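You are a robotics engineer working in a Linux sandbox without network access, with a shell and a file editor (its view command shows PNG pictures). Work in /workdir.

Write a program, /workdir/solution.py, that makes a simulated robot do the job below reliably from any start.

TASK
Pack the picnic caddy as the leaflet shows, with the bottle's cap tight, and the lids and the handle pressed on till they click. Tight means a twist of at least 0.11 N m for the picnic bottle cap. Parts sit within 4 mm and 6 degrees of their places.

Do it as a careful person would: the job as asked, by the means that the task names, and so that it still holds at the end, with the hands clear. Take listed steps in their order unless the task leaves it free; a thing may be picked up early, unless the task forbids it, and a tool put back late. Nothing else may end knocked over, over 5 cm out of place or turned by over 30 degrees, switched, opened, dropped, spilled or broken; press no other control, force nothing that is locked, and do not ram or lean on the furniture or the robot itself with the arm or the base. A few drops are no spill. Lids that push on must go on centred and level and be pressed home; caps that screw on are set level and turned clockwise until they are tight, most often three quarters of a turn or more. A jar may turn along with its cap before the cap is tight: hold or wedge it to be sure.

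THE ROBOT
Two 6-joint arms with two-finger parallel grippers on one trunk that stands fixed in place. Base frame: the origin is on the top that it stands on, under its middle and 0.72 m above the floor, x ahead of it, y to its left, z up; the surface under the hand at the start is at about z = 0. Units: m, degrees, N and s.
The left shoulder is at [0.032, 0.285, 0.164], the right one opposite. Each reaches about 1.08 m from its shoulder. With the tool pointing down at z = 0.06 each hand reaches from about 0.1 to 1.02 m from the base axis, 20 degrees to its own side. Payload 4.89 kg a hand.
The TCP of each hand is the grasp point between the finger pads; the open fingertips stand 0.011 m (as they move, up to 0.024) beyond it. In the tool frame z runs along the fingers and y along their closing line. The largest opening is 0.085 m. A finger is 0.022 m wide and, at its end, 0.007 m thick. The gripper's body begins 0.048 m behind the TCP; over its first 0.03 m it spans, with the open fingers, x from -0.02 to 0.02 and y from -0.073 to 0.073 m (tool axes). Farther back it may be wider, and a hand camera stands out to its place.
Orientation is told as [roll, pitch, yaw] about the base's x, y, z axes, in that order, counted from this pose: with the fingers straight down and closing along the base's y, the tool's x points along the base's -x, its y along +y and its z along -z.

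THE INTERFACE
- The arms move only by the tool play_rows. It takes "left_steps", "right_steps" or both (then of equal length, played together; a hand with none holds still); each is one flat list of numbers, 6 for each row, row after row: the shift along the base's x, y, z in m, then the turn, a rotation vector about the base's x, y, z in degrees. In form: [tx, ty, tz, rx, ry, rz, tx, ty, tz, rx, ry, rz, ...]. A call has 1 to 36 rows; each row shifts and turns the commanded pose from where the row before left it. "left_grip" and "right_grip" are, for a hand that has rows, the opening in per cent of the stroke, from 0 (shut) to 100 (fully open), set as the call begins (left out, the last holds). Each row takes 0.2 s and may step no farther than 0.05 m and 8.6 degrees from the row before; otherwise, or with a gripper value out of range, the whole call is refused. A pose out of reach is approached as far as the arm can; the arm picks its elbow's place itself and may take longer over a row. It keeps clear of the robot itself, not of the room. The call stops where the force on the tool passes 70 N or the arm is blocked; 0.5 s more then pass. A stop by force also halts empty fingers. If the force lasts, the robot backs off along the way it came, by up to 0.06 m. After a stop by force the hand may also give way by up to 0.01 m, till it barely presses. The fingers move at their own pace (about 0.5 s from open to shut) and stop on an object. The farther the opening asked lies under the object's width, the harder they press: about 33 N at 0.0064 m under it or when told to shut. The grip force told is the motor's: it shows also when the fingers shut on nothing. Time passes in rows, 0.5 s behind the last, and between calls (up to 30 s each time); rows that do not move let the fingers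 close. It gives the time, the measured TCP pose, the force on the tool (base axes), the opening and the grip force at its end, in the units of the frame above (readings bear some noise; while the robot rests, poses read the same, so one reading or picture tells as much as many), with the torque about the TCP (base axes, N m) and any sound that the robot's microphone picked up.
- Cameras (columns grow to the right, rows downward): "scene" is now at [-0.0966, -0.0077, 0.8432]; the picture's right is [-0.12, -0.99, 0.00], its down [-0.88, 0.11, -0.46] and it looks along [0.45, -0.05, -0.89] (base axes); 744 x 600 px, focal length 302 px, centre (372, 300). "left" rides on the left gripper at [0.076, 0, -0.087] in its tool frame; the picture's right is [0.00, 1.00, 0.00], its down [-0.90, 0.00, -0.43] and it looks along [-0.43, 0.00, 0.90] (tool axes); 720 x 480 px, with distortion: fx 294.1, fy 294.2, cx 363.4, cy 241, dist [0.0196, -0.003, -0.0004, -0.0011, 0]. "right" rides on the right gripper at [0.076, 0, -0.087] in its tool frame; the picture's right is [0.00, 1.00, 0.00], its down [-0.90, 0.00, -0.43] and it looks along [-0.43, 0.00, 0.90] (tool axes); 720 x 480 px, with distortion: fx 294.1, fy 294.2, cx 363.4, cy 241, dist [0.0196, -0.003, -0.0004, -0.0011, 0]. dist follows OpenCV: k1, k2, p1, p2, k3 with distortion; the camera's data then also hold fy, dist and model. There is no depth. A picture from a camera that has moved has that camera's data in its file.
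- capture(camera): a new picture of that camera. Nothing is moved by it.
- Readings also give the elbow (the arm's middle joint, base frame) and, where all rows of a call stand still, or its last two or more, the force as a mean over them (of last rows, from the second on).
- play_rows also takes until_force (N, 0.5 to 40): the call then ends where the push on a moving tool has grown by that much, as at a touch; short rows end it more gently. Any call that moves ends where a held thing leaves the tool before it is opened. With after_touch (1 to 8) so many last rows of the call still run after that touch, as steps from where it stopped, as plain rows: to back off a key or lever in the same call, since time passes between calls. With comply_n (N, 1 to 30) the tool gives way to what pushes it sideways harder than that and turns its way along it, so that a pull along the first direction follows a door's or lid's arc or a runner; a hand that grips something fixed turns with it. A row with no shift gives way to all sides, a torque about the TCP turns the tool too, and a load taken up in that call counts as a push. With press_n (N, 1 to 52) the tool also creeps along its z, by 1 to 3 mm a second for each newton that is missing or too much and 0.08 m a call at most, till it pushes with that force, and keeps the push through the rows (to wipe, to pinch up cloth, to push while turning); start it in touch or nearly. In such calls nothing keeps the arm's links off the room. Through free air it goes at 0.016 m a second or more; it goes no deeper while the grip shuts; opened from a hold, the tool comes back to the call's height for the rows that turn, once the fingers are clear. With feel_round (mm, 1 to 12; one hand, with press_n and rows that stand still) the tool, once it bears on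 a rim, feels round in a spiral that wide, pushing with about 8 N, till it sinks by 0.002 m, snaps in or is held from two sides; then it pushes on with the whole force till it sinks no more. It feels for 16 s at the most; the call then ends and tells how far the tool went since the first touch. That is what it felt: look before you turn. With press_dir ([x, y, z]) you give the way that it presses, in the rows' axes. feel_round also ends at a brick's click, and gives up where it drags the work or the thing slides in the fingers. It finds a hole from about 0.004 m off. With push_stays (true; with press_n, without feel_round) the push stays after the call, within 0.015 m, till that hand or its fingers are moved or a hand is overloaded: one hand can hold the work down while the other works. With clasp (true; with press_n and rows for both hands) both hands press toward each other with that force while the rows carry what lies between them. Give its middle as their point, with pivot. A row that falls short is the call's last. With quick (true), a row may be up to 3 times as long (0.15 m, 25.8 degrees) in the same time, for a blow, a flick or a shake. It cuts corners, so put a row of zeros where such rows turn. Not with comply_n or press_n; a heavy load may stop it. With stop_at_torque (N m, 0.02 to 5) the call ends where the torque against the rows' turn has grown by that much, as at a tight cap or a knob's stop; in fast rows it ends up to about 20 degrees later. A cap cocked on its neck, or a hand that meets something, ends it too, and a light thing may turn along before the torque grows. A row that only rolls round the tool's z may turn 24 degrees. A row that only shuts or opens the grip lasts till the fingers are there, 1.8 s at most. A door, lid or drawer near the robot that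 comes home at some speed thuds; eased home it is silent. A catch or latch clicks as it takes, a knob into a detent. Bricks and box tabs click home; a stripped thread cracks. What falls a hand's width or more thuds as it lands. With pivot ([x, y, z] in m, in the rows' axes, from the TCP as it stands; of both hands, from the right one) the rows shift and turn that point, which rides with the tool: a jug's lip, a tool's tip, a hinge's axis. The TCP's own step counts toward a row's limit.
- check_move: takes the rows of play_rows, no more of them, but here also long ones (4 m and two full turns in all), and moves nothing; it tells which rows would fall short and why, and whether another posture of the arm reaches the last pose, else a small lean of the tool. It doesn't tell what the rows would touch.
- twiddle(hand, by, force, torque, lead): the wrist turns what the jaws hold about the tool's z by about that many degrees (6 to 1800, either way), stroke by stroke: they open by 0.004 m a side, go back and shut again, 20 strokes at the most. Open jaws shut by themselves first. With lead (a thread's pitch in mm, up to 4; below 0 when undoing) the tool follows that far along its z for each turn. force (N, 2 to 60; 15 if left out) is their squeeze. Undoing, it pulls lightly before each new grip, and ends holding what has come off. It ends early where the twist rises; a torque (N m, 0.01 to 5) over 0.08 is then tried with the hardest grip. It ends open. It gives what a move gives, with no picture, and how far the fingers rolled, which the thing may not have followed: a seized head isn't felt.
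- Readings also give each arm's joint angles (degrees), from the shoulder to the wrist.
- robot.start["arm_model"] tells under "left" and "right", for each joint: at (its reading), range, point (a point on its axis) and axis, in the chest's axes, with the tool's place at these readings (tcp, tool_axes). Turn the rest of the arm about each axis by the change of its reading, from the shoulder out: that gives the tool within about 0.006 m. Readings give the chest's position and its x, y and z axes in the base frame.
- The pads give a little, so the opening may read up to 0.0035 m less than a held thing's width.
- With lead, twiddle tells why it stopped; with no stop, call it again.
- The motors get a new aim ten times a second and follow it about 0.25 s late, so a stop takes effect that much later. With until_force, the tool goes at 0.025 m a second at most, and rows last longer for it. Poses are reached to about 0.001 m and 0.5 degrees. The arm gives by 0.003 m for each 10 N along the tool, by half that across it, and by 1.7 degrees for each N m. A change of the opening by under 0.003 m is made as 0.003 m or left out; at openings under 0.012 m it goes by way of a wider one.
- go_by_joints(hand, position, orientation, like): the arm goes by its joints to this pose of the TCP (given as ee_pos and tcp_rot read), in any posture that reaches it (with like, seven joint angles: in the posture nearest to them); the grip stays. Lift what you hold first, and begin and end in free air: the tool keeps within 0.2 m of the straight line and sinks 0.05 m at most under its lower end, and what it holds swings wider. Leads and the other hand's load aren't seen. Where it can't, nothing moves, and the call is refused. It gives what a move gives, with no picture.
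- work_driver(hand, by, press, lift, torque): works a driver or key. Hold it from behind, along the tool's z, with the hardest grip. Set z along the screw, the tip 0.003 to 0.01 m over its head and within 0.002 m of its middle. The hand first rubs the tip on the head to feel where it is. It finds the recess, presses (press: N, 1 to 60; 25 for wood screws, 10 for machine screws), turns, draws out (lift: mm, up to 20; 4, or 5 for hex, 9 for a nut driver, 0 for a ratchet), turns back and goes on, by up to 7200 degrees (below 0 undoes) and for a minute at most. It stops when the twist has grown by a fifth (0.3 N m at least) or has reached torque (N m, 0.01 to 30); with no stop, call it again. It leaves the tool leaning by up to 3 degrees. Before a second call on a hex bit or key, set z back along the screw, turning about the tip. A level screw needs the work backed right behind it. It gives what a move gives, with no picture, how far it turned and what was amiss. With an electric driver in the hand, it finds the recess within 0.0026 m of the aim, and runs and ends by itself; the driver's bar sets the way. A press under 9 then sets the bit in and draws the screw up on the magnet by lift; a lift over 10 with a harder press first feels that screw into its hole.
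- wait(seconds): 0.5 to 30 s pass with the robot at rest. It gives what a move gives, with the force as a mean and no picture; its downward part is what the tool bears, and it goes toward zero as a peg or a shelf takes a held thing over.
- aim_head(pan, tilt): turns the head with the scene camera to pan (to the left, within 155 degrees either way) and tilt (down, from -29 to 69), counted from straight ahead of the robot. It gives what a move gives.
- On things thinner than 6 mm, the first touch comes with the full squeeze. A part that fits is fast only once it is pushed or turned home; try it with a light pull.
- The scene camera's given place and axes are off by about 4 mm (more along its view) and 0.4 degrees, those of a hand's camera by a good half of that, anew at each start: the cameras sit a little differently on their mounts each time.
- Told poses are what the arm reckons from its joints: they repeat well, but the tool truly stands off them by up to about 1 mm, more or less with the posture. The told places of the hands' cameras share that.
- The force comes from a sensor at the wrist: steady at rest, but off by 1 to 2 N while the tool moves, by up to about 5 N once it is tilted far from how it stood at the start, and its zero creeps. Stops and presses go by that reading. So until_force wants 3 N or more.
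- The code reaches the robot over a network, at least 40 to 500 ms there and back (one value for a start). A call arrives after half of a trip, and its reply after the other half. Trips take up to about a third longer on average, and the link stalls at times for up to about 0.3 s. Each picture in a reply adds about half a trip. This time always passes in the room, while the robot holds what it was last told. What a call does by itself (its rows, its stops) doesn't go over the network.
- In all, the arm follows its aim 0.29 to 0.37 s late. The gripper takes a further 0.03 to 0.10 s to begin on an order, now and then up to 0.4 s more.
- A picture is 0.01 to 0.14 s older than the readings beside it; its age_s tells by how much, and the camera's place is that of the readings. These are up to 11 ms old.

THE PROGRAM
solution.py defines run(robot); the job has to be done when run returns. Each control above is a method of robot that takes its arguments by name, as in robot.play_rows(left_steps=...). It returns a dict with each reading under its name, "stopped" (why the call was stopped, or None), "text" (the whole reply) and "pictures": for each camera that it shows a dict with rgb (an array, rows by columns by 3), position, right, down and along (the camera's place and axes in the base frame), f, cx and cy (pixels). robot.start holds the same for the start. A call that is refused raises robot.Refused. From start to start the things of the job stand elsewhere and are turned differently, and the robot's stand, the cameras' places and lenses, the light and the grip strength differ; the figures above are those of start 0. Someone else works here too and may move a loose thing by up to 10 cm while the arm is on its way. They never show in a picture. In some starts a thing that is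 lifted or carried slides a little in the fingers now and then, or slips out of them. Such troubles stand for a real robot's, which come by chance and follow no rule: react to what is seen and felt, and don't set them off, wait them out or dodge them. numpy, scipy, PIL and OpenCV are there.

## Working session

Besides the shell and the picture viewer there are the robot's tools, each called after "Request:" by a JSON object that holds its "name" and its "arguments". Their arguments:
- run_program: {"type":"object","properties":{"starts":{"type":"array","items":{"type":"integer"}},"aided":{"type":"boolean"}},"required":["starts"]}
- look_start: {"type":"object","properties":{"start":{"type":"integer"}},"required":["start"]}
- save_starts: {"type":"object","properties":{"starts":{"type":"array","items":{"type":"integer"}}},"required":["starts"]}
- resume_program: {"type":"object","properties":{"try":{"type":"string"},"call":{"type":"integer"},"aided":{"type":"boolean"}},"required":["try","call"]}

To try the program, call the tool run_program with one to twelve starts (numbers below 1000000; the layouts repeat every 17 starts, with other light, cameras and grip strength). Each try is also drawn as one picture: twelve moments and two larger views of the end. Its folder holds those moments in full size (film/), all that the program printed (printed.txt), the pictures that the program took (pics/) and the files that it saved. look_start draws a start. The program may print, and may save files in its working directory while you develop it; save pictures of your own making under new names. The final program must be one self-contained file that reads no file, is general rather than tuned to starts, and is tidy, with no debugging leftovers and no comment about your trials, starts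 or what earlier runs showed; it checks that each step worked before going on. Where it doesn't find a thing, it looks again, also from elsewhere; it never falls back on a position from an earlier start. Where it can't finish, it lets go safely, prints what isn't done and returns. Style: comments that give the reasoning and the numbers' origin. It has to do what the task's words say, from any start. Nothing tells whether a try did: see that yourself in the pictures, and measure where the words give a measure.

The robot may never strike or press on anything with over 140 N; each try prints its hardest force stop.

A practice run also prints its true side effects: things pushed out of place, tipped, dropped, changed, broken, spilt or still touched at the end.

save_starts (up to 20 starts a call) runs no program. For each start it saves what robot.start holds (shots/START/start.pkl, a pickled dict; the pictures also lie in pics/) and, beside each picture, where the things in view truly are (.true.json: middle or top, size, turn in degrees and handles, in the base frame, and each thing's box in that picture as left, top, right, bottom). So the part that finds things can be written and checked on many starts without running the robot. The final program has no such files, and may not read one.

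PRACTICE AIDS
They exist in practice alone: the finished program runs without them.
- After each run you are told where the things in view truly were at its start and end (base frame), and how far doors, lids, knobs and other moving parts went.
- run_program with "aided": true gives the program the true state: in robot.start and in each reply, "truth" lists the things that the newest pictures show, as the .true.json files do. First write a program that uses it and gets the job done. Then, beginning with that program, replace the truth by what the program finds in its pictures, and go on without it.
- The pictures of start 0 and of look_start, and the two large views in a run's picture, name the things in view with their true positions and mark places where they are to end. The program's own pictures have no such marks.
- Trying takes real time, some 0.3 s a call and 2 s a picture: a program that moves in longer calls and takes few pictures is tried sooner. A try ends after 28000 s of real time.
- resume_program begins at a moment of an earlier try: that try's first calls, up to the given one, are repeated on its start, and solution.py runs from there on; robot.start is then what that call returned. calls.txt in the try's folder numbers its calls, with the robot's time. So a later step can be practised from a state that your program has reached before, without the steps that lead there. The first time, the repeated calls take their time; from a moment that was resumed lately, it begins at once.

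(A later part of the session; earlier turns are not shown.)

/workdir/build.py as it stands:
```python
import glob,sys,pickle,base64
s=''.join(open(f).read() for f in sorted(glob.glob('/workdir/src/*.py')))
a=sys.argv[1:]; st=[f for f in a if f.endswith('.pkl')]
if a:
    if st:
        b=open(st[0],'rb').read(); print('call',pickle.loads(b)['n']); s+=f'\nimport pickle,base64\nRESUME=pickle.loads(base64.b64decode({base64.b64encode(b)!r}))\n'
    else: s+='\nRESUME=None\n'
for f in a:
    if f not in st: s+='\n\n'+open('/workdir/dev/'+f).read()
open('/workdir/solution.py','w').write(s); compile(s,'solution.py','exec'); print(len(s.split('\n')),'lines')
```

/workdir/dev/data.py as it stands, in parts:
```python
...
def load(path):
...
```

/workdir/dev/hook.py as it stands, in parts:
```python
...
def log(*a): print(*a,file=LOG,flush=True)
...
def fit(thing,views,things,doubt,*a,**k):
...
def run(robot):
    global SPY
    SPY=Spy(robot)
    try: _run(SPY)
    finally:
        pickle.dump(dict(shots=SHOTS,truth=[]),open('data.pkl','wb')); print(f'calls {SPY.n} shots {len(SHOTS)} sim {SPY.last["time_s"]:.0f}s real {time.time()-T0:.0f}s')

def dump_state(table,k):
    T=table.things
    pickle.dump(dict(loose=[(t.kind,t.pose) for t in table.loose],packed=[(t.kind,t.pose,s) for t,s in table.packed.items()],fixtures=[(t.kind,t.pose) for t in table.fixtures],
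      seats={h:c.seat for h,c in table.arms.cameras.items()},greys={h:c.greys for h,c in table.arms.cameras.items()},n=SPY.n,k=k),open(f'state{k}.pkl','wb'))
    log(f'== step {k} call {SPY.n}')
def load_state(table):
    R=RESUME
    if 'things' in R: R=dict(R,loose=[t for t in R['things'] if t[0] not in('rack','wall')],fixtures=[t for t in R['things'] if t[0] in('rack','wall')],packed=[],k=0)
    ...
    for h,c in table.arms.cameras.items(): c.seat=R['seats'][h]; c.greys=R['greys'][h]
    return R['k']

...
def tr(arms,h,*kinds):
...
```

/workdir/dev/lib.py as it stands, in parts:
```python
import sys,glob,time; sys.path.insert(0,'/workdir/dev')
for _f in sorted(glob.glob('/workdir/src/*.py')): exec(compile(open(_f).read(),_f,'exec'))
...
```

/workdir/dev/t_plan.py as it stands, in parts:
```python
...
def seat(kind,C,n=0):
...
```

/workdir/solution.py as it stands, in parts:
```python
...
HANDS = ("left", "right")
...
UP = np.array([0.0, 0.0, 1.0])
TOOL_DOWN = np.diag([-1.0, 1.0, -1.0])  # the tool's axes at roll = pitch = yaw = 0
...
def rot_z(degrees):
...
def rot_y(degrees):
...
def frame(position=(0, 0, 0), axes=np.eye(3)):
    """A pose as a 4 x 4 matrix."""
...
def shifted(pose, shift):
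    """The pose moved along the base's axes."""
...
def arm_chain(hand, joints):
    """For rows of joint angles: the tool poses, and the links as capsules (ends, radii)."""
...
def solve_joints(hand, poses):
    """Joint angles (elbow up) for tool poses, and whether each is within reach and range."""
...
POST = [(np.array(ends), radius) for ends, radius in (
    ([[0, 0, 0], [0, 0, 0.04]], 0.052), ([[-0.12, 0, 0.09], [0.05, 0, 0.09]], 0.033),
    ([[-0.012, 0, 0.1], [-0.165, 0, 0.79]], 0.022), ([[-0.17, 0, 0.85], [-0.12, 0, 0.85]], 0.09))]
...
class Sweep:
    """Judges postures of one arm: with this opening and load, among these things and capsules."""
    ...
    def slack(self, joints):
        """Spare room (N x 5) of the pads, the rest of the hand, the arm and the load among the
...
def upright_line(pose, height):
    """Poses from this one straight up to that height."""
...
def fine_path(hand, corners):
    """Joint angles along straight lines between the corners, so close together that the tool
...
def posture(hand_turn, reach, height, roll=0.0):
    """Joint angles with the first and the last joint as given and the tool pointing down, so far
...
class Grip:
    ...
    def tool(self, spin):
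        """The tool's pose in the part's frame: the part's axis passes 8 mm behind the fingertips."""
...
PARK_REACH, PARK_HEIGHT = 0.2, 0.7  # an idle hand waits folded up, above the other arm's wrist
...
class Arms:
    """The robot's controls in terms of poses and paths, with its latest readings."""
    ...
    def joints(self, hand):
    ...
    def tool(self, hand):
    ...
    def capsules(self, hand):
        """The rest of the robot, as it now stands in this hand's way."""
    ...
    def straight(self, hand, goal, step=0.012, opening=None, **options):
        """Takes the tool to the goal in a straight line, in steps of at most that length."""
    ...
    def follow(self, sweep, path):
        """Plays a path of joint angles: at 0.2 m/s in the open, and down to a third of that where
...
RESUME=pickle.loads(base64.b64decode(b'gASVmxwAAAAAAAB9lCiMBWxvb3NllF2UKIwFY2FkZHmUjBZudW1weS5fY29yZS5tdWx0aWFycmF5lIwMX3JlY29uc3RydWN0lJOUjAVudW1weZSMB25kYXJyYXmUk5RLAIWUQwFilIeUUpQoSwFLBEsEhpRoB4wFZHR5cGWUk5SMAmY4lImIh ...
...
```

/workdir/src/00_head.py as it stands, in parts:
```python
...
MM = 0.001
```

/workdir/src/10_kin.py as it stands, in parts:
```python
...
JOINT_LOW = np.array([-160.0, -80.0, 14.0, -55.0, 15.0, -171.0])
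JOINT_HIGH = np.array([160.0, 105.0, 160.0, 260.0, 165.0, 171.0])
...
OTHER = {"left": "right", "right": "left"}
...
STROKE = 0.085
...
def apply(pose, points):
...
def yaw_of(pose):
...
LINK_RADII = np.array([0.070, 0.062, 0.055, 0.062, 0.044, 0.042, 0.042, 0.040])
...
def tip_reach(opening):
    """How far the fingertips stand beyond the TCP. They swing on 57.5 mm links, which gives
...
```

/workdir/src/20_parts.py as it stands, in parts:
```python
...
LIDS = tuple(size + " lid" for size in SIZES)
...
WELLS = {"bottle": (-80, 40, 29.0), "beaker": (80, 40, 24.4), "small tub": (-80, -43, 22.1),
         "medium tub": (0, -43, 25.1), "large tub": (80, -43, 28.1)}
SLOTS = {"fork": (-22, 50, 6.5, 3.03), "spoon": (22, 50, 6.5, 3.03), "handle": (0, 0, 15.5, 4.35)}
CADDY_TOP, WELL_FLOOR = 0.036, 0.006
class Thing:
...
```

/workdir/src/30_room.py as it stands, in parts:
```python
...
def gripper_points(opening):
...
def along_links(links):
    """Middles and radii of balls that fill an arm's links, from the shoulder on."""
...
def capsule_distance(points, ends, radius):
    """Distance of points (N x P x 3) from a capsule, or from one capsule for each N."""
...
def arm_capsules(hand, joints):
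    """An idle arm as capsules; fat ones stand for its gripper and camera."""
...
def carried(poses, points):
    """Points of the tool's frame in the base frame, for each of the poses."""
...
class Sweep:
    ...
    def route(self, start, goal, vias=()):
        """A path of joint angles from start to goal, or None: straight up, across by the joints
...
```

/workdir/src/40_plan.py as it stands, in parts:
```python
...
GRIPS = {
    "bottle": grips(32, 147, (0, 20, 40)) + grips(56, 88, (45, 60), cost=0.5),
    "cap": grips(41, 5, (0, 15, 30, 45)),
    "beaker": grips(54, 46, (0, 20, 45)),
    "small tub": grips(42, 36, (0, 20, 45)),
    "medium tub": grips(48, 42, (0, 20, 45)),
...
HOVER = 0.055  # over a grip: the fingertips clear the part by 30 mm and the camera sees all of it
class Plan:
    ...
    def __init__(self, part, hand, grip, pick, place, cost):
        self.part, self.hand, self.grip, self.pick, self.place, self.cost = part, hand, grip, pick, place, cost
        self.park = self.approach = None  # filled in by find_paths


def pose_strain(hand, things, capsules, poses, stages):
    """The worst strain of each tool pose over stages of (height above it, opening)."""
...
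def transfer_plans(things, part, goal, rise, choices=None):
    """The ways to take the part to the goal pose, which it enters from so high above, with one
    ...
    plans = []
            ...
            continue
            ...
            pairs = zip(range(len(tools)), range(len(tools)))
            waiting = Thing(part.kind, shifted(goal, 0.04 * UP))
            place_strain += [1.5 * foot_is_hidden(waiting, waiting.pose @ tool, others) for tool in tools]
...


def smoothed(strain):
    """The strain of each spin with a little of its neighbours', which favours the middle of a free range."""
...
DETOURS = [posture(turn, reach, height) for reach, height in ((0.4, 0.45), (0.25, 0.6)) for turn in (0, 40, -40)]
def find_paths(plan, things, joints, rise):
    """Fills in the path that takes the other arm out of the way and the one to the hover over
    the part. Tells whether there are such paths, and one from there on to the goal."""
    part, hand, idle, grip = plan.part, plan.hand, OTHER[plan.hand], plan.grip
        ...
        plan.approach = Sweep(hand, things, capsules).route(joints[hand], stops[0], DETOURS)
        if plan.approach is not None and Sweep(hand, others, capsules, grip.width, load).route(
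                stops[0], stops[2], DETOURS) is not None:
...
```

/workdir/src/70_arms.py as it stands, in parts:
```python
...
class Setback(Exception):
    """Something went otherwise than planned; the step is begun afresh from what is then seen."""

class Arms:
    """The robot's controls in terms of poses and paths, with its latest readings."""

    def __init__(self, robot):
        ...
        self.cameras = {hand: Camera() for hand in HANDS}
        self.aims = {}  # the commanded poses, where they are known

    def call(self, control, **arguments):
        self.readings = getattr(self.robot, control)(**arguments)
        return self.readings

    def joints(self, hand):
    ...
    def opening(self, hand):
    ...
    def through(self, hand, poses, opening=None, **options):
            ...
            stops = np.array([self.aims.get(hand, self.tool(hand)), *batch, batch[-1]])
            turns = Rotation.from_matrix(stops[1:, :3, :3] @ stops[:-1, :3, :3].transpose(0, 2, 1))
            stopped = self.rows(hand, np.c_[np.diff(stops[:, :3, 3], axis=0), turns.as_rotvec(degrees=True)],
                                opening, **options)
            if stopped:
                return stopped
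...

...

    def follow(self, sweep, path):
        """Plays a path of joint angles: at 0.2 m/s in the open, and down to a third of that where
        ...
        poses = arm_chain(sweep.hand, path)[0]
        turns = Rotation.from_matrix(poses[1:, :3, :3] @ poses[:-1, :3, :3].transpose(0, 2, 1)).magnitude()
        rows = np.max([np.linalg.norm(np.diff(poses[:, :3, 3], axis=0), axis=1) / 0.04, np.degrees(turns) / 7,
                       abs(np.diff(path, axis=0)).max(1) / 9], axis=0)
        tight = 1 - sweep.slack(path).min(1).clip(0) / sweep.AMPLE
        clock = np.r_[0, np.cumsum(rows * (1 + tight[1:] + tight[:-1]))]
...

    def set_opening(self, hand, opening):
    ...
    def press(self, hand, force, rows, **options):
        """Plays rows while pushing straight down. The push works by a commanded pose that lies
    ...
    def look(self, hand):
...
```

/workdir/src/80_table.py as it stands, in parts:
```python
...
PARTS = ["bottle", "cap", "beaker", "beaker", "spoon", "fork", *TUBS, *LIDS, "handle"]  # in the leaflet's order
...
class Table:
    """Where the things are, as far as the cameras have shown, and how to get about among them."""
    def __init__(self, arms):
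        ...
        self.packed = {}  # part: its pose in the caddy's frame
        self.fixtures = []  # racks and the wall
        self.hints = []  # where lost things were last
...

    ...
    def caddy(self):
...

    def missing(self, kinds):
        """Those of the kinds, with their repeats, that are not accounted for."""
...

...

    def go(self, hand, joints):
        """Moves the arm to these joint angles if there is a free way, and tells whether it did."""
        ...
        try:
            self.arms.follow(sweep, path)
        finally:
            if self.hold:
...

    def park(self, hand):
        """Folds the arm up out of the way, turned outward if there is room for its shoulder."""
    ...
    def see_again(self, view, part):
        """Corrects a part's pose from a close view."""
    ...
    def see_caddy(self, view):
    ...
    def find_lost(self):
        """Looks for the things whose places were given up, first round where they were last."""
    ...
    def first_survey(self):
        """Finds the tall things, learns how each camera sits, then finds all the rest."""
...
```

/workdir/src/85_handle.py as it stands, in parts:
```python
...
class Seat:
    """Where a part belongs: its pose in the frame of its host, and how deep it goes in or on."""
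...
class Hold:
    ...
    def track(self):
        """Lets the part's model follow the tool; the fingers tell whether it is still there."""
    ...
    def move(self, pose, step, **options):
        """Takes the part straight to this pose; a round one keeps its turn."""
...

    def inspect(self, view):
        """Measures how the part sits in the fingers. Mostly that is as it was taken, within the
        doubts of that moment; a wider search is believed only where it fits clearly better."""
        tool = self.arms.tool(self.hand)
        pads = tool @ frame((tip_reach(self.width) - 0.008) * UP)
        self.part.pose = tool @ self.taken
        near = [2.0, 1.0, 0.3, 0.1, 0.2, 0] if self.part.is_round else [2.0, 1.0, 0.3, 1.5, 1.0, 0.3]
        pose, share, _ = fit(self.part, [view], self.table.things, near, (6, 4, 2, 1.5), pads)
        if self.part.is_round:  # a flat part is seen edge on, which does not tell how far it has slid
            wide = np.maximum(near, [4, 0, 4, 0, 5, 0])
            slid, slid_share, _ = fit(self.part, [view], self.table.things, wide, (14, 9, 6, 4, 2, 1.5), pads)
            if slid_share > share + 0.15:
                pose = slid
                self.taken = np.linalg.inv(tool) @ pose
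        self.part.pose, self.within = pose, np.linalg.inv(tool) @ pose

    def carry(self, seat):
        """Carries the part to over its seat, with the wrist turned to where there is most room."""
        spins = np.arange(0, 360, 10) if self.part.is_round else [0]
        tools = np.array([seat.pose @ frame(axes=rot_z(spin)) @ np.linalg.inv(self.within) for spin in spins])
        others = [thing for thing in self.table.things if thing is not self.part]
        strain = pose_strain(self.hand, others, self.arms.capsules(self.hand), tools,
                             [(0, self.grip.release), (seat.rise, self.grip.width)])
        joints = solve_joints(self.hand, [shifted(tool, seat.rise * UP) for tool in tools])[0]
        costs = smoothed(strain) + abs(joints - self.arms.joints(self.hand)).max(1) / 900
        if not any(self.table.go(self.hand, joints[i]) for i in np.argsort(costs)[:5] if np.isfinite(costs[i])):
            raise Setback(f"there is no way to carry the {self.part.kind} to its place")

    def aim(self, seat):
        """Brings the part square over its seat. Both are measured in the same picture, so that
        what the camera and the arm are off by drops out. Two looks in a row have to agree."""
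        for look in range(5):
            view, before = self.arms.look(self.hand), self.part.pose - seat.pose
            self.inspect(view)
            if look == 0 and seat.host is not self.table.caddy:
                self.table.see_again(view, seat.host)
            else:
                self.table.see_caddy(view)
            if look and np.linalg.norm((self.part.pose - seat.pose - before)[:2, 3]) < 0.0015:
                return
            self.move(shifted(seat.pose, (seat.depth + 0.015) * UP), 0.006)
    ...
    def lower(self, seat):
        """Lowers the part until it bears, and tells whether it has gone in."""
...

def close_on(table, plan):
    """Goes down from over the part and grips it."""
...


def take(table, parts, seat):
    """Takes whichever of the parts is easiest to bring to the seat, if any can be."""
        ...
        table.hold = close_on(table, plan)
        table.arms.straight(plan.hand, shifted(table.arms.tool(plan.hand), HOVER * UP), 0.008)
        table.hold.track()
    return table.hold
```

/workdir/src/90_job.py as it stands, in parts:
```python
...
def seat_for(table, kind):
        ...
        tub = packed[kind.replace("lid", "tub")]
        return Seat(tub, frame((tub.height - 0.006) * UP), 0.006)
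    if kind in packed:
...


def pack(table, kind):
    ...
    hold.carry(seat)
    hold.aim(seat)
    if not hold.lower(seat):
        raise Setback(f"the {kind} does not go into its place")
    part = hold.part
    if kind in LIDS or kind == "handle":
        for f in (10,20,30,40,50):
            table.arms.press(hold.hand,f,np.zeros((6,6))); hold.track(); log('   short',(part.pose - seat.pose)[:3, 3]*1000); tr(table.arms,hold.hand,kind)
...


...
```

View /tmp/a.png

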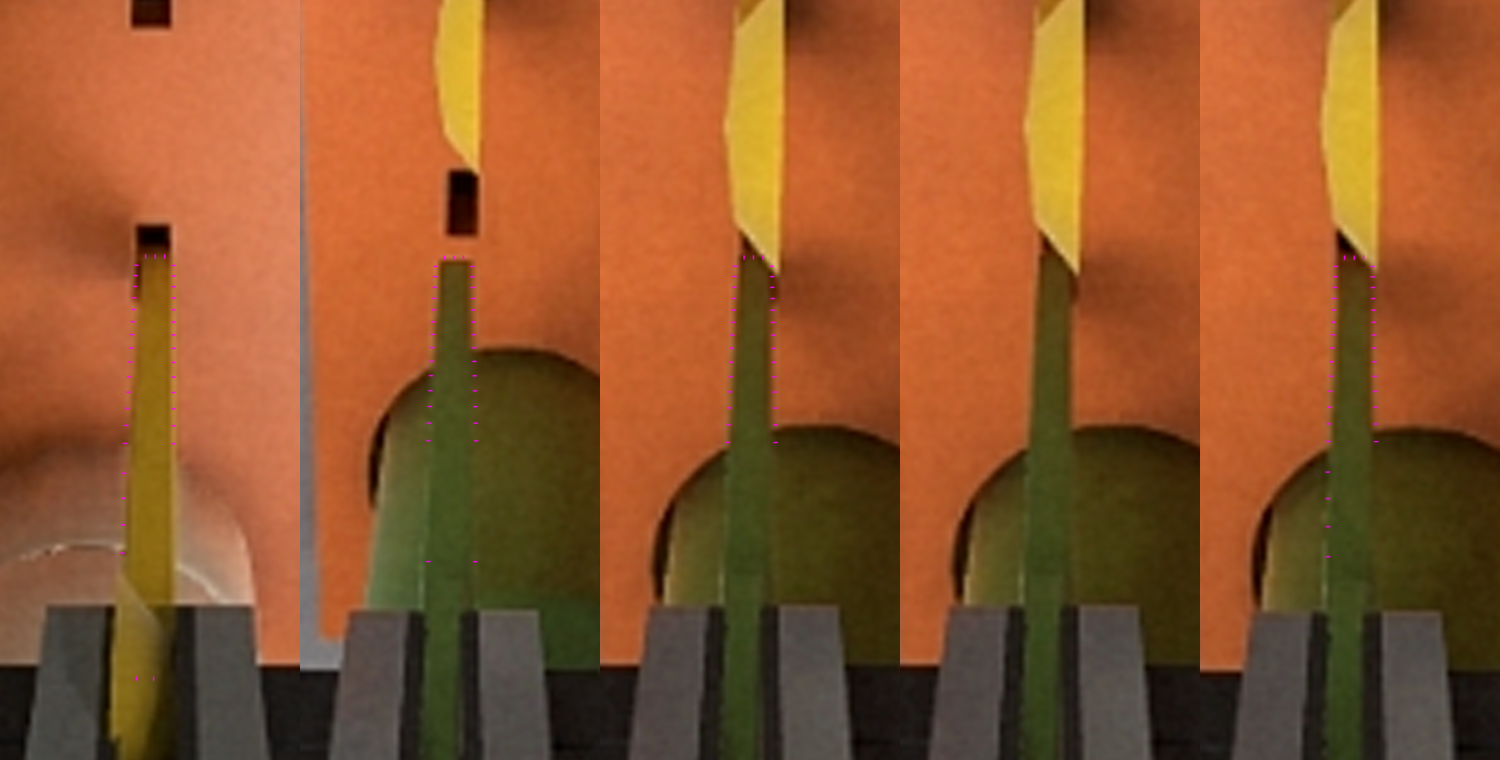

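```bash
cd /workdir && cat > dev/exp4.py <<'E'
import pickle,re
def run(robot):
    arms=Arms(robot); rng=np.random.default_rng(1); out=[]
    def goto(h,q):
        path=fine_path(h,np.array([arms.joints(h),q])); arms.follow(Sweep(h,[],POST),path)
    for h in HANDS: arms.straight(h,shifted(arms.tool(h),0.2*UP),0.03)
    for h in HANDS: goto(h,posture(arms.joints(h)[0],PARK_REACH,PARK_HEIGHT))
    goto('left',posture(-20,PARK_REACH,PARK_HEIGHT))
    h='right'
    for q0 in (posture(30,0.4,0.45),):
        goto(h,q0); T0=arms.tool(h); n=0
        while n<330:
            if n%3==0: p=[rng.uniform(0.0,0.3),rng.uniform(0.2,0.55),rng.uniform(0.02,0.25)]
            elif n%3==1: p=[rng.uniform(0.0,0.2),rng.uniform(-0.2,0.2),rng.uniform(0.02,0.25)]
            else: p=[rng.uniform(0.05,0.3),rng.uniform(-0.55,-0.2),rng.uniform(0.02,0.25)]
            P=frame(p,rot_z(rng.uniform(-180,180))@rot_y(rng.choice([0,0,20,-20,40,-40]))@TOOL_DOWN)
            q,ok=solve_joints(h,P)
            if not ok[0]: continue
            sw=Sweep(h,[],arms.capsules(h)); sl=sw.slack(q)[0]
            if not -0.015<sl[4]<0.024: continue
            qa,ok=solve_joints(h,upright_line(P,0.45))
            if not ok.all(): continue
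            path=fine_path(h,np.vstack([arms.joints(h),qa[::-1]])); s=sw.slack(path)[:,4]
            if s.min()<sl[4]-0.001: continue
            path=path[np.linspace(0,len(path)-1,25).round().astype(int)]
            S=arm_chain(h,path)[0]; S[0]=T0; S[-1]=P
            turns=Rotation.from_matrix(S[1:,:3,:3]@S[:-1,:3,:3].transpose(0,2,1))
            r=robot.check_move(right_steps=np.c_[np.diff(S[:,:3,3],axis=0),turns.as_rotvec(degrees=True)].ravel().tolist())
            out.append(dict(q=q[0],ql=arms.joints('left'),text=r['text'],keys=list(r),path=path)); n+=1
    pickle.dump(out,open('chk.pkl','wb')); print(out[0]['keys'],out[0]['text'][:300])
E
python build.py exp4.py && echo 'def log(*a): pass' >> solution.py
```

```text
1605 lines
```

Request:
{"name": "run_program", "arguments": {"starts": [15], "aided": true}}

```text
start 15: the program ran to its end; ended at 73 s after 336 calls; force stops 0; side effects: none; picture: runs/017_start15/film.png
truly, at the start (base frame, m): picnic caddy middle [0.289, -0.136, 0.018], turned 130.0 degrees; small picnic tub middle [0.539, 0.343, 0.025], turned -175.0 degrees; medium picnic tub middle [0.401, 0.171, 0.03], turned 78.0 degrees; large picnic tub middle [0.328, 0.285, 0.035], turned 73.0 degrees; picnic bottle middle [0.506, -0.055, 0.083], turned 129.0 degrees; picnic beaker middle [0.509, -0.165, 0.034], turned -69.0 degrees; picnic beaker middle [0.42, 0.071, 0.034], turned -176.0 degrees; picnic fork middle [0.282, -0.406, 0.074], turned -90.0 degrees; picnic spoon middle [0.278, -0.354, 0.073], turned -90.0 degrees; small tub lid middle [0.243, 0.208, 0.007], turned 174.0 degrees; medium tub lid middle [0.177, 0.095, 0.007], turned -136.0 degrees; large tub lid middle [0.234, 0.442, 0.007], turned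 142.0 degrees; picnic bottle cap middle [0.35, -0.497, 0.011], turned -112.0 degrees; caddy handle middle [0.42, -0.4, 0.108], turned -90.0 degrees; leaflet middle [0.685, 0.234, 0.133], turned -89.0 degrees; picnic gift box middle [0.71, -0.55, 0.105], turned -86.0 degrees
truly, at the end (base frame, m): picnic caddy middle [0.289, -0.136, 0.018], turned 130.0 degrees; small picnic tub middle [0.539, 0.343, 0.025], turned -175.0 degrees; medium picnic tub middle [0.401, 0.171, 0.03], turned 78.0 degrees; large picnic tub middle [0.328, 0.285, 0.035], turned 73.0 degrees; picnic bottle middle [0.506, -0.055, 0.083], turned 129.0 degrees; picnic beaker middle [0.509, -0.165, 0.034], turned -69.0 degrees; picnic beaker middle [0.42, 0.071, 0.034], turned -176.0 degrees; picnic fork middle [0.282, -0.406, 0.074], turned -90.0 degrees; picnic spoon middle [0.278, -0.354, 0.073], turned -90.0 degrees; small tub lid middle [0.243, 0.208, 0.007], turned 174.0 degrees; medium tub lid middle [0.177, 0.095, 0.007], turned -136.0 degrees; large tub lid middle [0.234, 0.442, 0.007], turned 142.0 degrees; picnic bottle cap middle [0.35, -0.497, 0.011], turned -112.0 degrees; caddy handle middle [0.42, -0.4, 0.108], turned -90.0 degrees
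['stopped', 'text', 'every row is in reach', 'truth', 'pictures'] every row is in reach
```

```bash
cd /workdir
cat > /tmp/c.py <<'E'
import sys; sys.path.insert(0,'/workdir/dev')
from lib import *
import re
D=pickle.load(open('/workdir/runs/017_start15/chk.pkl','rb'))
print(collections.Counter(re.sub(r'[-\d.]+','#',d['text'])[:150] for d in D).most_common(8))
def gaps(q,ql):
    h='right'; poses,links=arm_chain(h,q); balls,radii,index=along_links(links); pads,body=gripper_points(0.085)
    hand=carried(poses,np.vstack([pads,body])); caps=POST+arm_capsules('left',ql); out={}
    names=['foot','bracket','pole','head']+[f'o{i}' for i in range(11)]
    for n,c in zip(names,caps):
        g=(capsule_distance(balls,*c)-radii)[0]
        for i in range(1,8): out[n,i]=g[index==i].min()
        out[n,'h']=capsule_distance(hand,*c).min()
    for l in range(5):
        g=(capsule_distance(balls,links[:,l],LINK_RADII[l])-radii)[0]
        if l<3:
            for i in (6,7): out[f's{l}',i]=g[index==i].min()
        if l!=3: out[f's{l}','h']=capsule_distance(hand,links[:,l],LINK_RADII[l]).min()
    return out
R=collections.defaultdict(lambda:([],[]))
for d in D:
    g=gaps(d['q'],d['ql']); k=min(g,key=g.get); R[k]['every row' not in d['text']].append(round(g[k]*1000))
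for k,(ok,bad) in sorted(R.items(),key=str): print(k,'ok',len(ok),sorted(ok)[:3],'bad',len(bad),sorted(bad)[-5:])
E
python /tmp/c.py
```

```text
[('every row is in reach', 223), ("right hand would fall short: row # (row #: the arm would meet the robot's body; short by # m and # degrees; no clear posture reaches the last pose fro", 22), ('right hand would fall short: row #, # (row #: the arm would meet the other arm; short by # m and # degrees; no clear posture reaches the last pose fro', 21), ('right hand would fall short: row # (row #: the arm would meet the other arm; short by # m and # degrees; no clear posture reaches the last pose from h', 15), ("right hand would fall short: row #, # (row #: the arm would meet the robot's body; short by # m and # degrees; no clear posture reaches the last pose ", 12), ('right hand would fall short: row #, #, # (row #: the arm would meet the other arm; short by # m and # degrees; no clear posture reaches the last pose ', 5), ('right hand would fall short: row #, #, #, #, #, #, # (row #: the arm would meet the other arm; short by # m and # degrees; another posture of the arm ', 4), ('right hand would fall short: row # (row #: the arm would meet the other arm; short by # m and # degrees; another posture of the arm reaches the last p', 4)]
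('bracket', 'h') ok 48 [-11, -2, -1] bad 4 [7, 7, 11, 25]
('foot', 'h') ok 2 [2, 30] bad 0 []
('o0', 'h') ok 0 [] bad 1 [0]
('o1', 'h') ok 43 [-5, 1, 1] bad 35 [10, 14, 14, 16, 17]
('o1', 6) ok 1 [24] bad 1 [-1]
('o2', 'h') ok 16 [-2, 10, 11] bad 17 [12, 12, 13, 13, 14]
('o2', 6) ok 0 [] bad 2 [1, 8]
('o2', 7) ok 0 [] bad 3 [0, 3, 8]
('pole', 'h') ok 28 [-2, -1, 2] bad 3 [-4, -3, -2]
('pole', 3) ok 16 [0, 2, 7] bad 3 [-1, 2, 6]
('pole', 5) ok 1 [13] bad 0 []
('pole', 6) ok 6 [-1, 11, 22] bad 1 [23]
('pole', 7) ok 3 [7, 26, 30] bad 1 [2]
('s0', 'h') ok 6 [17, 19, 20] bad 2 [-2, 8]
('s1', 'h') ok 39 [6, 9, 11] bad 30 [19, 20, 21, 21, 24]
('s2', 6) ok 9 [25, 26, 26] bad 4 [21, 22, 22, 25]
('s4', 'h') ok 5 [18, 19, 20] bad 0 []
```

```bash
cd /workdir && python - <<'E'
def sub(p,old,new):
    s=open(p).read(); assert s.count(old)==1,(p,old[:50],s.count(old)); open(p,'w').write(s.replace(old,new))
def between(p,a,b,new):
    s=open(p).read(); i=s.index(a); j=s.index(b,i) if b else len(s); open(p,'w').write(s[:i]+new+s[j:])
open('dev/ed.py','w').write('''def sub(p,old,new):
    p='/workdir/src/'+p+'.py'; s=open(p).read(); assert s.count(old)==1,(p,old[:50],s.count(old)); open(p,'w').write(s.replace(old,new))
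def between(p,a,b,new):
    p='/workdir/src/'+p+'.py'; s=open(p).read(); assert s.count(a)==1,(a,s.count(a)); i=s.index(a); j=s.index(b,i) if b else len(s); open(p,'w').write(s[:i]+new+s[j:])
''')
E
cat > /tmp/e.py <<'E'
import sys; sys.path.insert(0,'/workdir/dev')
from ed import *
# ---- arms
sub('70_arms','''        self.aims = {}  # the commanded poses, where they are known
''','''        self.aims = {}  # the commanded poses, where they are known
        self.clicks = 0  # how many have been heard
''')
sub('70_arms','''        self.readings = getattr(self.robot, control)(**arguments)
''','''        self.readings = getattr(self.robot, control)(**arguments)
        self.clicks += any(sound in str(self.readings.get("heard")) for sound in ("snap", "click"))
''')
sub('70_arms','''class Arms:
''','''def steps_between(poses):
    """The rows that lead from each pose to the next."""
    turns = Rotation.from_matrix(poses[1:, :3, :3] @ poses[:-1, :3, :3].transpose(0, 2, 1))
    return np.c_[np.diff(poses[:, :3, 3], axis=0), turns.as_rotvec(degrees=True)]


class Arms:
''')
sub('70_arms','''            turns = Rotation.from_matrix(stops[1:, :3, :3] @ stops[:-1, :3, :3].transpose(0, 2, 1))
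            stopped = self.rows(hand, np.c_[np.diff(stops[:, :3, 3], axis=0), turns.as_rotvec(degrees=True)],
                                opening, **options)
''','''            stopped = self.rows(hand, steps_between(stops), opening, **options)
''')
sub('70_arms','''        turns = Rotation.from_matrix(poses[1:, :3, :3] @ poses[:-1, :3, :3].transpose(0, 2, 1)).magnitude()
        rows = np.max([np.linalg.norm(np.diff(poses[:, :3, 3], axis=0), axis=1) / 0.04, np.degrees(turns) / 7,
                       abs(np.diff(path, axis=0)).max(1) / 9], axis=0)
''','''        shifts, turns = np.linalg.norm(steps_between(poses).reshape(-1, 2, 3), axis=2).T
        rows = np.max([shifts / 0.04, turns / 7, abs(np.diff(path, axis=0)).max(1) / 9], axis=0)
''')
sub('70_arms','''    def follow(self, sweep, path):''','''    def allows(self, hand, *paths):
        """Whether the robot, which keeps its own distance from itself, would follow these paths
        of joint angles one after the other."""
        picked = [path[np.linspace(-1, len(path) - 1, 36 // len(paths) + 1).astype(int)[1:]] for path in paths]
        poses = np.array([self.tool(hand), *arm_chain(hand, np.vstack(picked))[0]])
        try:
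            return "fall short" not in self.robot.check_move(**{hand + "_steps": steps_between(poses).ravel().tolist()})["text"]
        except self.robot.Refused:
            return False

    def follow(self, sweep, path):''')
# ---- plan
sub('40_plan','self.park = self.approach = None  # filled in by find_paths','self.park = self.approach = self.onward = None  # filled in by find_paths')
between('40_plan','''        if plan.approach is not None and Sweep''',None,'''        if plan.approach is None:
            continue
        carry = Sweep(hand, others, capsules, grip.width, load).route(stops[0], stops[2], DETOURS)
        if carry is not None:
            plan.onward = np.vstack([stops[1], carry, stops[3]])
            return True
    return False
''')
sub('40_plan','''    """Fills in the path that takes the other arm out of the way and the one to the hover over
    the part. Tells whether there are such paths, and one from there on to the goal."""''','''    """Fills in the path that takes the other arm out of the way, the one to the hover over the
    part and the one from the part to its goal. Tells whether there are such paths."""''')
sub('40_plan','waiting = Thing(part.kind, shifted(goal, 0.04 * UP))','waiting = Thing(part.kind, shifted(goal, rise * UP))')
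# ---- table
between('80_table','    def go(self, hand, joints):','        try:\n            self.arms.follow(sweep, path)','''    def go(self, hand, joints, *onward):
        """Moves the arm to these joint angles if there is a free way, and tells whether it did.
        The robot must also be willing to go on from there to any onward ones."""
        sweep = self.sweep(hand)
        if not np.isfinite(sweep.strain([joints])[0]):
            return False
        path = sweep.route(self.arms.joints(hand), joints, DETOURS)
        if path is None or not self.arms.allows(hand, np.vstack([path, *onward])):
            return False
''')
# ---- handle
between('85_handle','    def inspect(self, view):','def close_on(table, plan):','''    def inspect(self, view):
        """Measures how the part sits in the fingers. Mostly that is as it was taken, within the
        doubts of that moment; a wider search is believed only where it fits clearly better."""
        tool = self.arms.tool(self.hand)
        pads = tool @ frame((tip_reach(self.width) - 0.008) * UP)
        self.part.pose = tool @ self.taken
        near = [2.0, 1.0, 0.3, 0.1, 0.2, 0] if self.part.is_round else [2.0, 1.0, 0.3, 1.5, 1.0, 0.3]
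        pose, share, _ = fit(self.part, [view], self.table.things, near, (6, 4, 2, 1.5), pads)
        if self.part.is_round:  # a flat part is seen edge on, which does not tell how far it has slid
            wide = np.maximum(near, [4, 0, 4, 0, 5, 0])
            slid, slid_share, _ = fit(self.part, [view], self.table.things, wide, (14, 9, 6, 4, 2, 1.5), pads)
            if slid_share > share + 0.2:
                pose = slid
                self.taken = np.linalg.inv(tool) @ pose
        self.part.pose, self.within = pose, np.linalg.inv(tool) @ pose

    def carry(self, seat):
        """Carries the part to over its seat, with the wrist turned to where there is most room."""
        spins = np.arange(0, 360, 10) if self.part.is_round else [0]
        tools = np.array([seat.pose @ frame(axes=rot_z(spin)) @ np.linalg.inv(self.within) for spin in spins])
        others = [thing for thing in self.table.things if thing is not self.part]
        strain = pose_strain(self.hand, others, self.arms.capsules(self.hand), tools,
                             [(0, self.grip.release), (seat.rise, self.grip.width)])
        over, home = (solve_joints(self.hand, [shifted(tool, rise * UP) for tool in tools])[0] for rise in (seat.rise, 0))
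        costs = smoothed(strain) + abs(over - self.arms.joints(self.hand)).max(1) / 900
        if not any(self.table.go(self.hand, over[i], home[i]) for i in np.argsort(costs)[:12] if np.isfinite(costs[i])):
            raise Setback(f"there is no way to carry the {self.part.kind} to its place")

    def aim(self, seat):
        """Brings the part square over its seat. Both are measured by the same camera, so that what
        it and the arm are off by drops out: the part from high up, where nothing hides its foot,
        and the caddy until two looks in a row agree."""
        view = self.arms.look(self.hand)
        self.inspect(view)
        if seat.host is self.table.caddy:
            self.table.see_caddy(view)
        else:
            self.table.see_again(view, seat.host)
        for _ in range(4):
            before = seat.pose
            self.move(shifted(before, (seat.depth + 0.015) * UP), 0.006, until_force=8)
            self.table.see_caddy(self.arms.look(self.hand))
            if np.linalg.norm((seat.pose - before)[:2, 3]) < 0.0015:
                return
        raise Setback("the caddy does not keep still")

    def short(self, seat):
        """How far the part is from being home, if it has not slid in the fingers."""
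        return (self.part.pose - seat.pose)[2, 3]

    def insert(self, seat):
        """Lowers the part into its seat until it bears."""
        for attempt in range(4):
            self.aim(seat)
            self.move(shifted(seat.pose, (seat.depth + 0.006) * UP), 0.003, until_force=8)
            self.move(shifted(seat.pose, -0.008 * UP), 0.002, until_force=4)
            log('   short',(self.part.pose - seat.pose)[:3, 3]*1000); tr(self.arms,self.hand,self.part.kind,seat.host.kind)
            if self.short(seat) > max(seat.depth - 0.006, 0.4 * seat.depth):
                # Its foot stands on the rim, which tells how far it has slid in the fingers.
                slide = frame(self.arms.tool(self.hand)[2, :3] * (seat.depth - self.short(seat)))
                self.taken, self.within = slide @ self.taken, slide @ self.within
                self.track()
            if attempt and self.short(seat) > 0.4 * seat.depth:  # sight has failed twice, so feel for it
                self.arms.press(self.hand, 10, np.zeros((3, 6)), feel_round=3)
                self.track()
                log('   short',(self.part.pose - seat.pose)[:3, 3]*1000); tr(self.arms,self.hand,self.part.kind,seat.host.kind)
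            if self.short(seat) < 0.4 * seat.depth:
                return
            self.lift(seat.rise - self.short(seat))
        raise Setback(f"the {self.part.kind} does not go into its place")

    def lift(self, height):
        self.arms.straight(self.hand, shifted(self.arms.tool(self.hand), height * UP), 0.008)
        self.track()

    def let_go(self):
        self.arms.set_opening(self.hand, self.grip.release)
        self.table.hold = None
        self.arms.straight(self.hand, shifted(self.arms.tool(self.hand), HOVER * UP))


def come_over(table, plans, rise):
    """Carries out the best of the plans that has paths as far as just over its part, and gives it
    with the tool's pose at the part set right by what the camera shows from there."""
    arms = table.arms
    for plan in plans[:24]:
        part, hand = plan.part, plan.hand
        if find_paths(plan, table.things, {side: arms.joints(side) for side in HANDS}, rise):
            arms.follow(table.sweep(OTHER[hand]), plan.park)
            arms.set_opening(hand, STROKE)
            log('   plan', hand, 'lean', plan.grip.lean, 'cost', round(plan.cost, 2))
            if arms.allows(hand, np.vstack([plan.approach, plan.onward[0]]), plan.onward):
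                break
    else:
        return None
    arms.follow(table.sweep(hand), plan.approach)
    tool_on_part = np.linalg.inv(part.pose) @ plan.pick
    for look in range(5):  # two looks in a row have to agree, since someone may be moving the part
        before = part.middle
        table.see_again(arms.look(hand), part)
        plan.pick = part.pose @ tool_on_part
        if look and np.linalg.norm(part.middle - before) < 0.0015:
            return plan
        arms.straight(hand, shifted(plan.pick, (HOVER - 0.015) * UP), 0.008)
    raise Setback(f"the {part.kind} does not keep still")


''')
sub('85_handle','''        table.arms.straight(plan.hand, shifted(table.arms.tool(plan.hand), HOVER * UP), 0.008)
        table.hold.track()
''','''        table.hold.lift(HOVER)
''')
# ---- job
sub('90_job','return Seat(tub, frame((tub.height - 0.006) * UP), 0.006)','return Seat(tub, frame((tub.height - 0.010) * UP), 0.010)')
sub('90_job','''    hold.aim(seat)
    if not hold.lower(seat):
        raise Setback(f"the {kind} does not go into its place")
''','''    hold.insert(seat)
''')
sub('90_job','for f in (10,20,30,40,50):','for f in (8,12,16,20,25,30,40,50):')
E
python /tmp/e.py && python build.py hook.py runs/016_start15/state11.pkl; ls runs/016_start15
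```

```text
call 313
1659 lines
calls.txt
data.pkl
film
film.png
log.txt
pics
printed.txt
solution.py
state10.pkl
state11.pkl
state4.pkl
state5.pkl
state6.pkl
state7.pkl
state8.pkl
state9.pkl
```

Request:
{"name": "resume_program", "arguments": {"try": "016_start15", "call": 313, "aided": true}}

```text
start 15: the program crashed; ended at 689 s after 33 calls; force stops 1, the hardest at 76 N; side effects: picnic lid large is still touched; picture: runs/018_start15/film.png
truly, at the start (base frame, m): picnic caddy middle [0.289, -0.136, 0.018], turned 130.0 degrees; small picnic tub middle [0.539, 0.343, 0.025], turned -175.0 degrees; medium picnic tub middle [0.401, 0.171, 0.03], turned 78.0 degrees; large picnic tub middle [0.328, 0.285, 0.035], turned 73.0 degrees; picnic bottle middle [0.506, -0.055, 0.083], turned 129.0 degrees; picnic beaker middle [0.509, -0.165, 0.034], turned -69.0 degrees; picnic beaker middle [0.42, 0.071, 0.034], turned -176.0 degrees; picnic fork middle [0.282, -0.406, 0.074], turned -90.0 degrees; picnic spoon middle [0.278, -0.354, 0.073], turned -90.0 degrees; small tub lid middle [0.243, 0.208, 0.007], turned 174.0 degrees; medium tub lid middle [0.177, 0.095, 0.007], turned -136.0 degrees; large tub lid middle [0.234, 0.442, 0.007], turned 142.0 degrees; picnic bottle cap middle [0.35, -0.497, 0.011], turned -112.0 degrees; caddy handle middle [0.42, -0.4, 0.108], turned -90.0 degrees; leaflet middle [0.685, 0.234, 0.133], turned -89.0 degrees; picnic gift box middle [0.71, -0.55, 0.105], turned -86.0 degrees
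truly, at the end (base frame, m): picnic caddy middle [0.289, -0.135, 0.018], turned 130.0 degrees; small picnic tub middle [0.526, 0.114, 0.031], turned 169.0 degrees; medium picnic tub middle [0.411, 0.249, 0.03], turned 76.0 degrees; large picnic tub middle [0.409, 0.047, 0.027], turned 115.0 degrees; picnic bottle middle [0.311, -0.222, 0.089], turned 142.0 degrees; picnic beaker middle [0.205, -0.1, 0.04], turned -39.0 degrees; picnic beaker middle [0.206, -0.1, 0.077], turned -176.0 degrees; picnic fork middle [0.265, -0.184, 0.075], turned 130.0 degrees; picnic spoon middle [0.236, -0.151, 0.074], turned 130.0 degrees; small tub lid middle [0.372, -0.165, 0.043], turned 174.0 degrees; medium tub lid middle [0.177, 0.095, 0.007], turned -136.0 degrees; large tub lid middle [0.27, -0.045, 0.228], turned -88.0 degrees; picnic bottle cap middle [0.311, -0.222, 0.165], turned -129.0 degrees; caddy handle middle [0.42, -0.4, 0.108], turned -90.0 degrees
Setback: the large tub is not where it was.
calls 346 shots 6 sim 689s real 222s
Traceback (most recent call last):
  File "solution.py", line 1640, in run
    try: _run(SPY)
         ~~~~^^^^^
  File "solution.py", line 1590, in run
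    part = insist(table, pack, kind)
  File "solution.py", line 1578, in insist
    return step(table, *arguments)
  File "solution.py", line 1503, in pack
    seat = seat_for(table, kind)
  File "solution.py", line 1493, in seat_for
    tub = packed[kind.replace("lid", "tub")]
          ~~~~~~^^^^^^^^^^^^^^^^^^^^^^^^^^^^
KeyError: 'large tub'
```

```bash
cd /workdir
cat > src/90_job.py <<'E'


# ======================================================================================
# The job
# ======================================================================================
CLICKING = LIDS + ("handle",)
PUSHES = (15, 25, 35, 45, 52)  # N: push fits are told to take 5 to 45, and the robot gives up to 52
TIGHT = 0.17  # N m: half as much again as the task asks, for what the sensor may be off by


def seat_for(table, kind):
    packed = {part.kind: part for part in table.packed}
    if kind == "cap":  # it meets the thread 12 mm below the bottle's mouth
        return Seat(packed["bottle"], frame(0.154 * UP), 0.012)
    if kind in LIDS:
        tub = packed[kind.replace("lid", "tub")]
        return Seat(tub, frame((tub.height - 0.010) * UP), 0.010)
    if kind in packed:  # the second beaker's shoulder comes to rest on the first one's rim
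        return Seat(packed[kind], frame(0.037 * UP), 0.031)
    x, y = (WELLS.get(kind) or SLOTS[kind])[:2]
    return Seat(table.caddy, frame([x * MM, y * MM, WELL_FLOOR]), CADDY_TOP - WELL_FLOOR)


def push_till_click(arms, hand, clicks, forces):
    """Pushes down harder and harder until more than so many clicks have been heard."""
    for force in forces:
        if arms.clicks > clicks or arms.press(hand, force, np.zeros((6, 6))):
            break
    return arms.clicks > clicks


def pack(table, kind):
    """Puts a part of this kind in its place."""
    arms, seat = table.arms, seat_for(table, kind)
    hold = table.hold or take(table, [part for part in table.loose if part.kind == kind], seat)
    if hold is None:
        raise Setback(f"there is no way to take the {kind}")
    part = hold.part
    hold.carry(seat)
    clicks = arms.clicks
    hold.insert(seat)
    # While it is held, it stays level. More than 35 N would make it slide in the fingers.
    if kind in CLICKING and push_till_click(arms, hold.hand, clicks, PUSHES[:3]):
        table.fast.add(part)
    tr(arms,hold.hand,kind)
    table.put(part, frame(seat.pose[:3, 3], rot_z(yaw_of(part.pose))))
    hold.let_go()
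    table.see_again(arms.look(hold.hand), part)


def reach_packed(table, part):
    """Brings a hand over a packed part, as plumb as there is room for."""
    plan = come_over(table, transfer_plans(table.things, part, part.pose, HOVER), HOVER)
    if plan is None:
        raise Setback(f"there is no way to reach the {part.kind}")
    return plan


def press_home(table, part):
    """Presses on the middle of a part with the shut fingertips."""
    arms, hand = table.arms, reach_packed(table, part).hand
    axes, clicks = arms.tool(hand)[:3, :3], arms.clicks
    touch = frame(apply(part.pose, part.height * UP) - tip_reach(0) * axes[:, 2], axes)
    arms.straight(hand, shifted(touch, 0.025 * UP), 0.008, 0.0)
    arms.straight(hand, shifted(touch, -0.003 * UP), 0.002, until_force=4)
    clicked = push_till_click(arms, hand, clicks, PUSHES)
    arms.straight(hand, shifted(touch, HOVER * UP))
    if not clicked:
        raise Setback(f"the {part.kind} does not click")
    table.fast.add(part)


def free_rolls(table, hand, part):
    """The range of the last joint, round its present angle, over which the hand has room."""
    now = table.arms.joints(hand)
    rolls = np.arange(JOINT_LOW[5] + 6, JOINT_HIGH[5] - 5, 5.0)
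    others = [thing for thing in table.things if thing is not part]
    sweep = Sweep(hand, others, table.arms.capsules(hand), table.arms.opening(hand))
    blocked = rolls[sweep.slack([np.r_[now[:5], roll] for roll in rolls]).min(1) < 0.004]
    return max([rolls[0], *(blocked[blocked < now[5]] + 5)]), min([rolls[-1], *(blocked[blocked > now[5]] - 5)])


def tighten(table, cap):
    arms = table.arms
    plan = come_over(table, transfer_plans(table.things, cap, cap.pose, HOVER, GRIPS["cap"][3:4]), HOVER)
    if plan is None:
        raise Setback("there is no way to reach the cap")
    hand, grip, turned = plan.hand, plan.grip, 0.0
    close_on(table, plan)
    while turned < 1800:
        low, high = free_rolls(table, hand, cap)
        log('   rolls',low,high,arms.joints(hand)[5])
        while arms.joints(hand)[5] < high - 10:
            start = arms.joints(hand)[5]
            count = int(min((high - start) / 6, 35))
            stopped = arms.press(hand, 20 if turned < 900 else 40, [[0, 0, 0, 0, 0, -6]] * count + [[0] * 6], stop_at_torque=TIGHT)
            turned += arms.joints(hand)[5] - start
            if stopped:
                log('   cap turned',turned,'sank',(plan.pick-arms.tool(hand))[2,3]*1000,stopped, arms.readings[hand+'_ft_torque']); tr(arms,hand,'cap','bottle')
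                arms.set_opening(hand, grip.release)
                arms.straight(hand, shifted(arms.tool(hand), HOVER * UP))
                table.put(cap, shifted(cap.pose, -0.006 * UP))
                table.fast.add(cap)
                table.see_again(arms.look(hand), cap)
                return
        tool = arms.tool(hand)
        arms.set_opening(hand, grip.release)
        arms.straight(hand, shifted(tool, 0.003 * UP))
        back = arms.joints(hand)[5] - low
        count = int(back / 20) + 1
        arms.rows(hand, [[0, 0, 0, 0, 0, back / count]] * count + [[0] * 6])
        arms.straight(hand, tool @ frame(axes=rot_z(-back)))
        arms.set_opening(hand, grip.width - 0.008)
    raise Setback("the cap does not get tight")


def steps_left(table):
    """What the leaflet still asks for, in its order, as (words, function, argument)."""
    packed, steps = list(table.packed), []
    for kind in PARTS:
        part = next((part for part in packed if part.kind == kind), None)
        if part is None:
            steps.append((f"pack the {kind}", pack, kind))
        else:
            packed.remove(part)
        if kind == "cap" and part not in table.fast:
            steps.append(("tighten the cap", tighten, part))
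        if kind in CLICKING and part not in table.fast:
            steps.append((f"press the {kind} home", press_home, part))
    return steps


def recover(table):
    arms = table.arms
    for hand in HANDS:
        if arms.tool(hand)[2, 3] < 0.3:
            if table.hold is None or table.hold.hand != hand:
                arms.set_opening(hand, min(arms.opening(hand) + 0.012, STROKE))
            arms.straight(hand, shifted(arms.tool(hand), HOVER * UP))
    if table.hold:
        table.hold.track()
    table.find_lost()


def run(robot):
    table = Table(Arms(robot))
    load_state(table) if RESUME else table.first_survey()
    setbacks, upset = collections.Counter(), False
    while (steps := steps_left(table)) and setbacks[len(steps)] < 4:
        words, step, argument = steps[0]
        log('==',words); SPY.tag=getattr(argument,'kind',argument)
        try:
            if upset:
                recover(table)
            dump_state(table,len(steps))
            upset = False
            step(table, argument)
        except Setback as setback:
            print(f"Setback: {setback}."); log('SETBACK',setback)
            setbacks[len(steps)] += 1
            upset = True
    for hand in HANDS:
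        table.park(hand)
    print("Not done: " + ", ".join(words for words, _, _ in steps) + "." if steps else "The caddy is packed.")
E
cat > /tmp/e.py <<'E'
import sys; sys.path.insert(0,'/workdir/dev')
from ed import *
sub('80_table','''        self.fixtures = []  # racks''','''        self.fast = set()  # the packed parts that are screwed tight or clicked home
        self.fixtures = []  # racks''')
sub('80_table','''    def missing(self, kinds):''','''    def put(self, part, pose):
        """Notes that the part is in the caddy, at this pose."""
        self.loose = [thing for thing in self.loose if thing is not part]
        part.pose, self.packed[part] = pose, np.linalg.inv(self.caddy.pose) @ pose

    def missing(self, kinds):''')
sub('80_table','''        self.arms.follow(sweep, path)
        finally:
            if self.hold:
                self.hold.track()''','''        self.arms.follow(sweep, path)
        finally:
            if self.hold:
                self.hold.track()''')
E
python /tmp/e.py
python - <<'E'
p='/workdir/dev/hook.py'; s=open(p).read()
s=s.replace("n=SPY.n,k=k)","n=SPY.n,k=k,fast=[t.kind for t in table.fast])").replace("    log(f'== step {k} call {SPY.n}')\n","")
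s=s.replace("    return R['k']","    table.fast={t for t in table.packed if t.kind in R.get('fast',['cap'])}")
s=s.replace("""        pickle.dump(dict(shots=SHOTS""","""        pickle.dump(dict(shots=SHOTS""")
open(p,'w').write(s)
E
python build.py hook.py
```

```text
1714 lines
```

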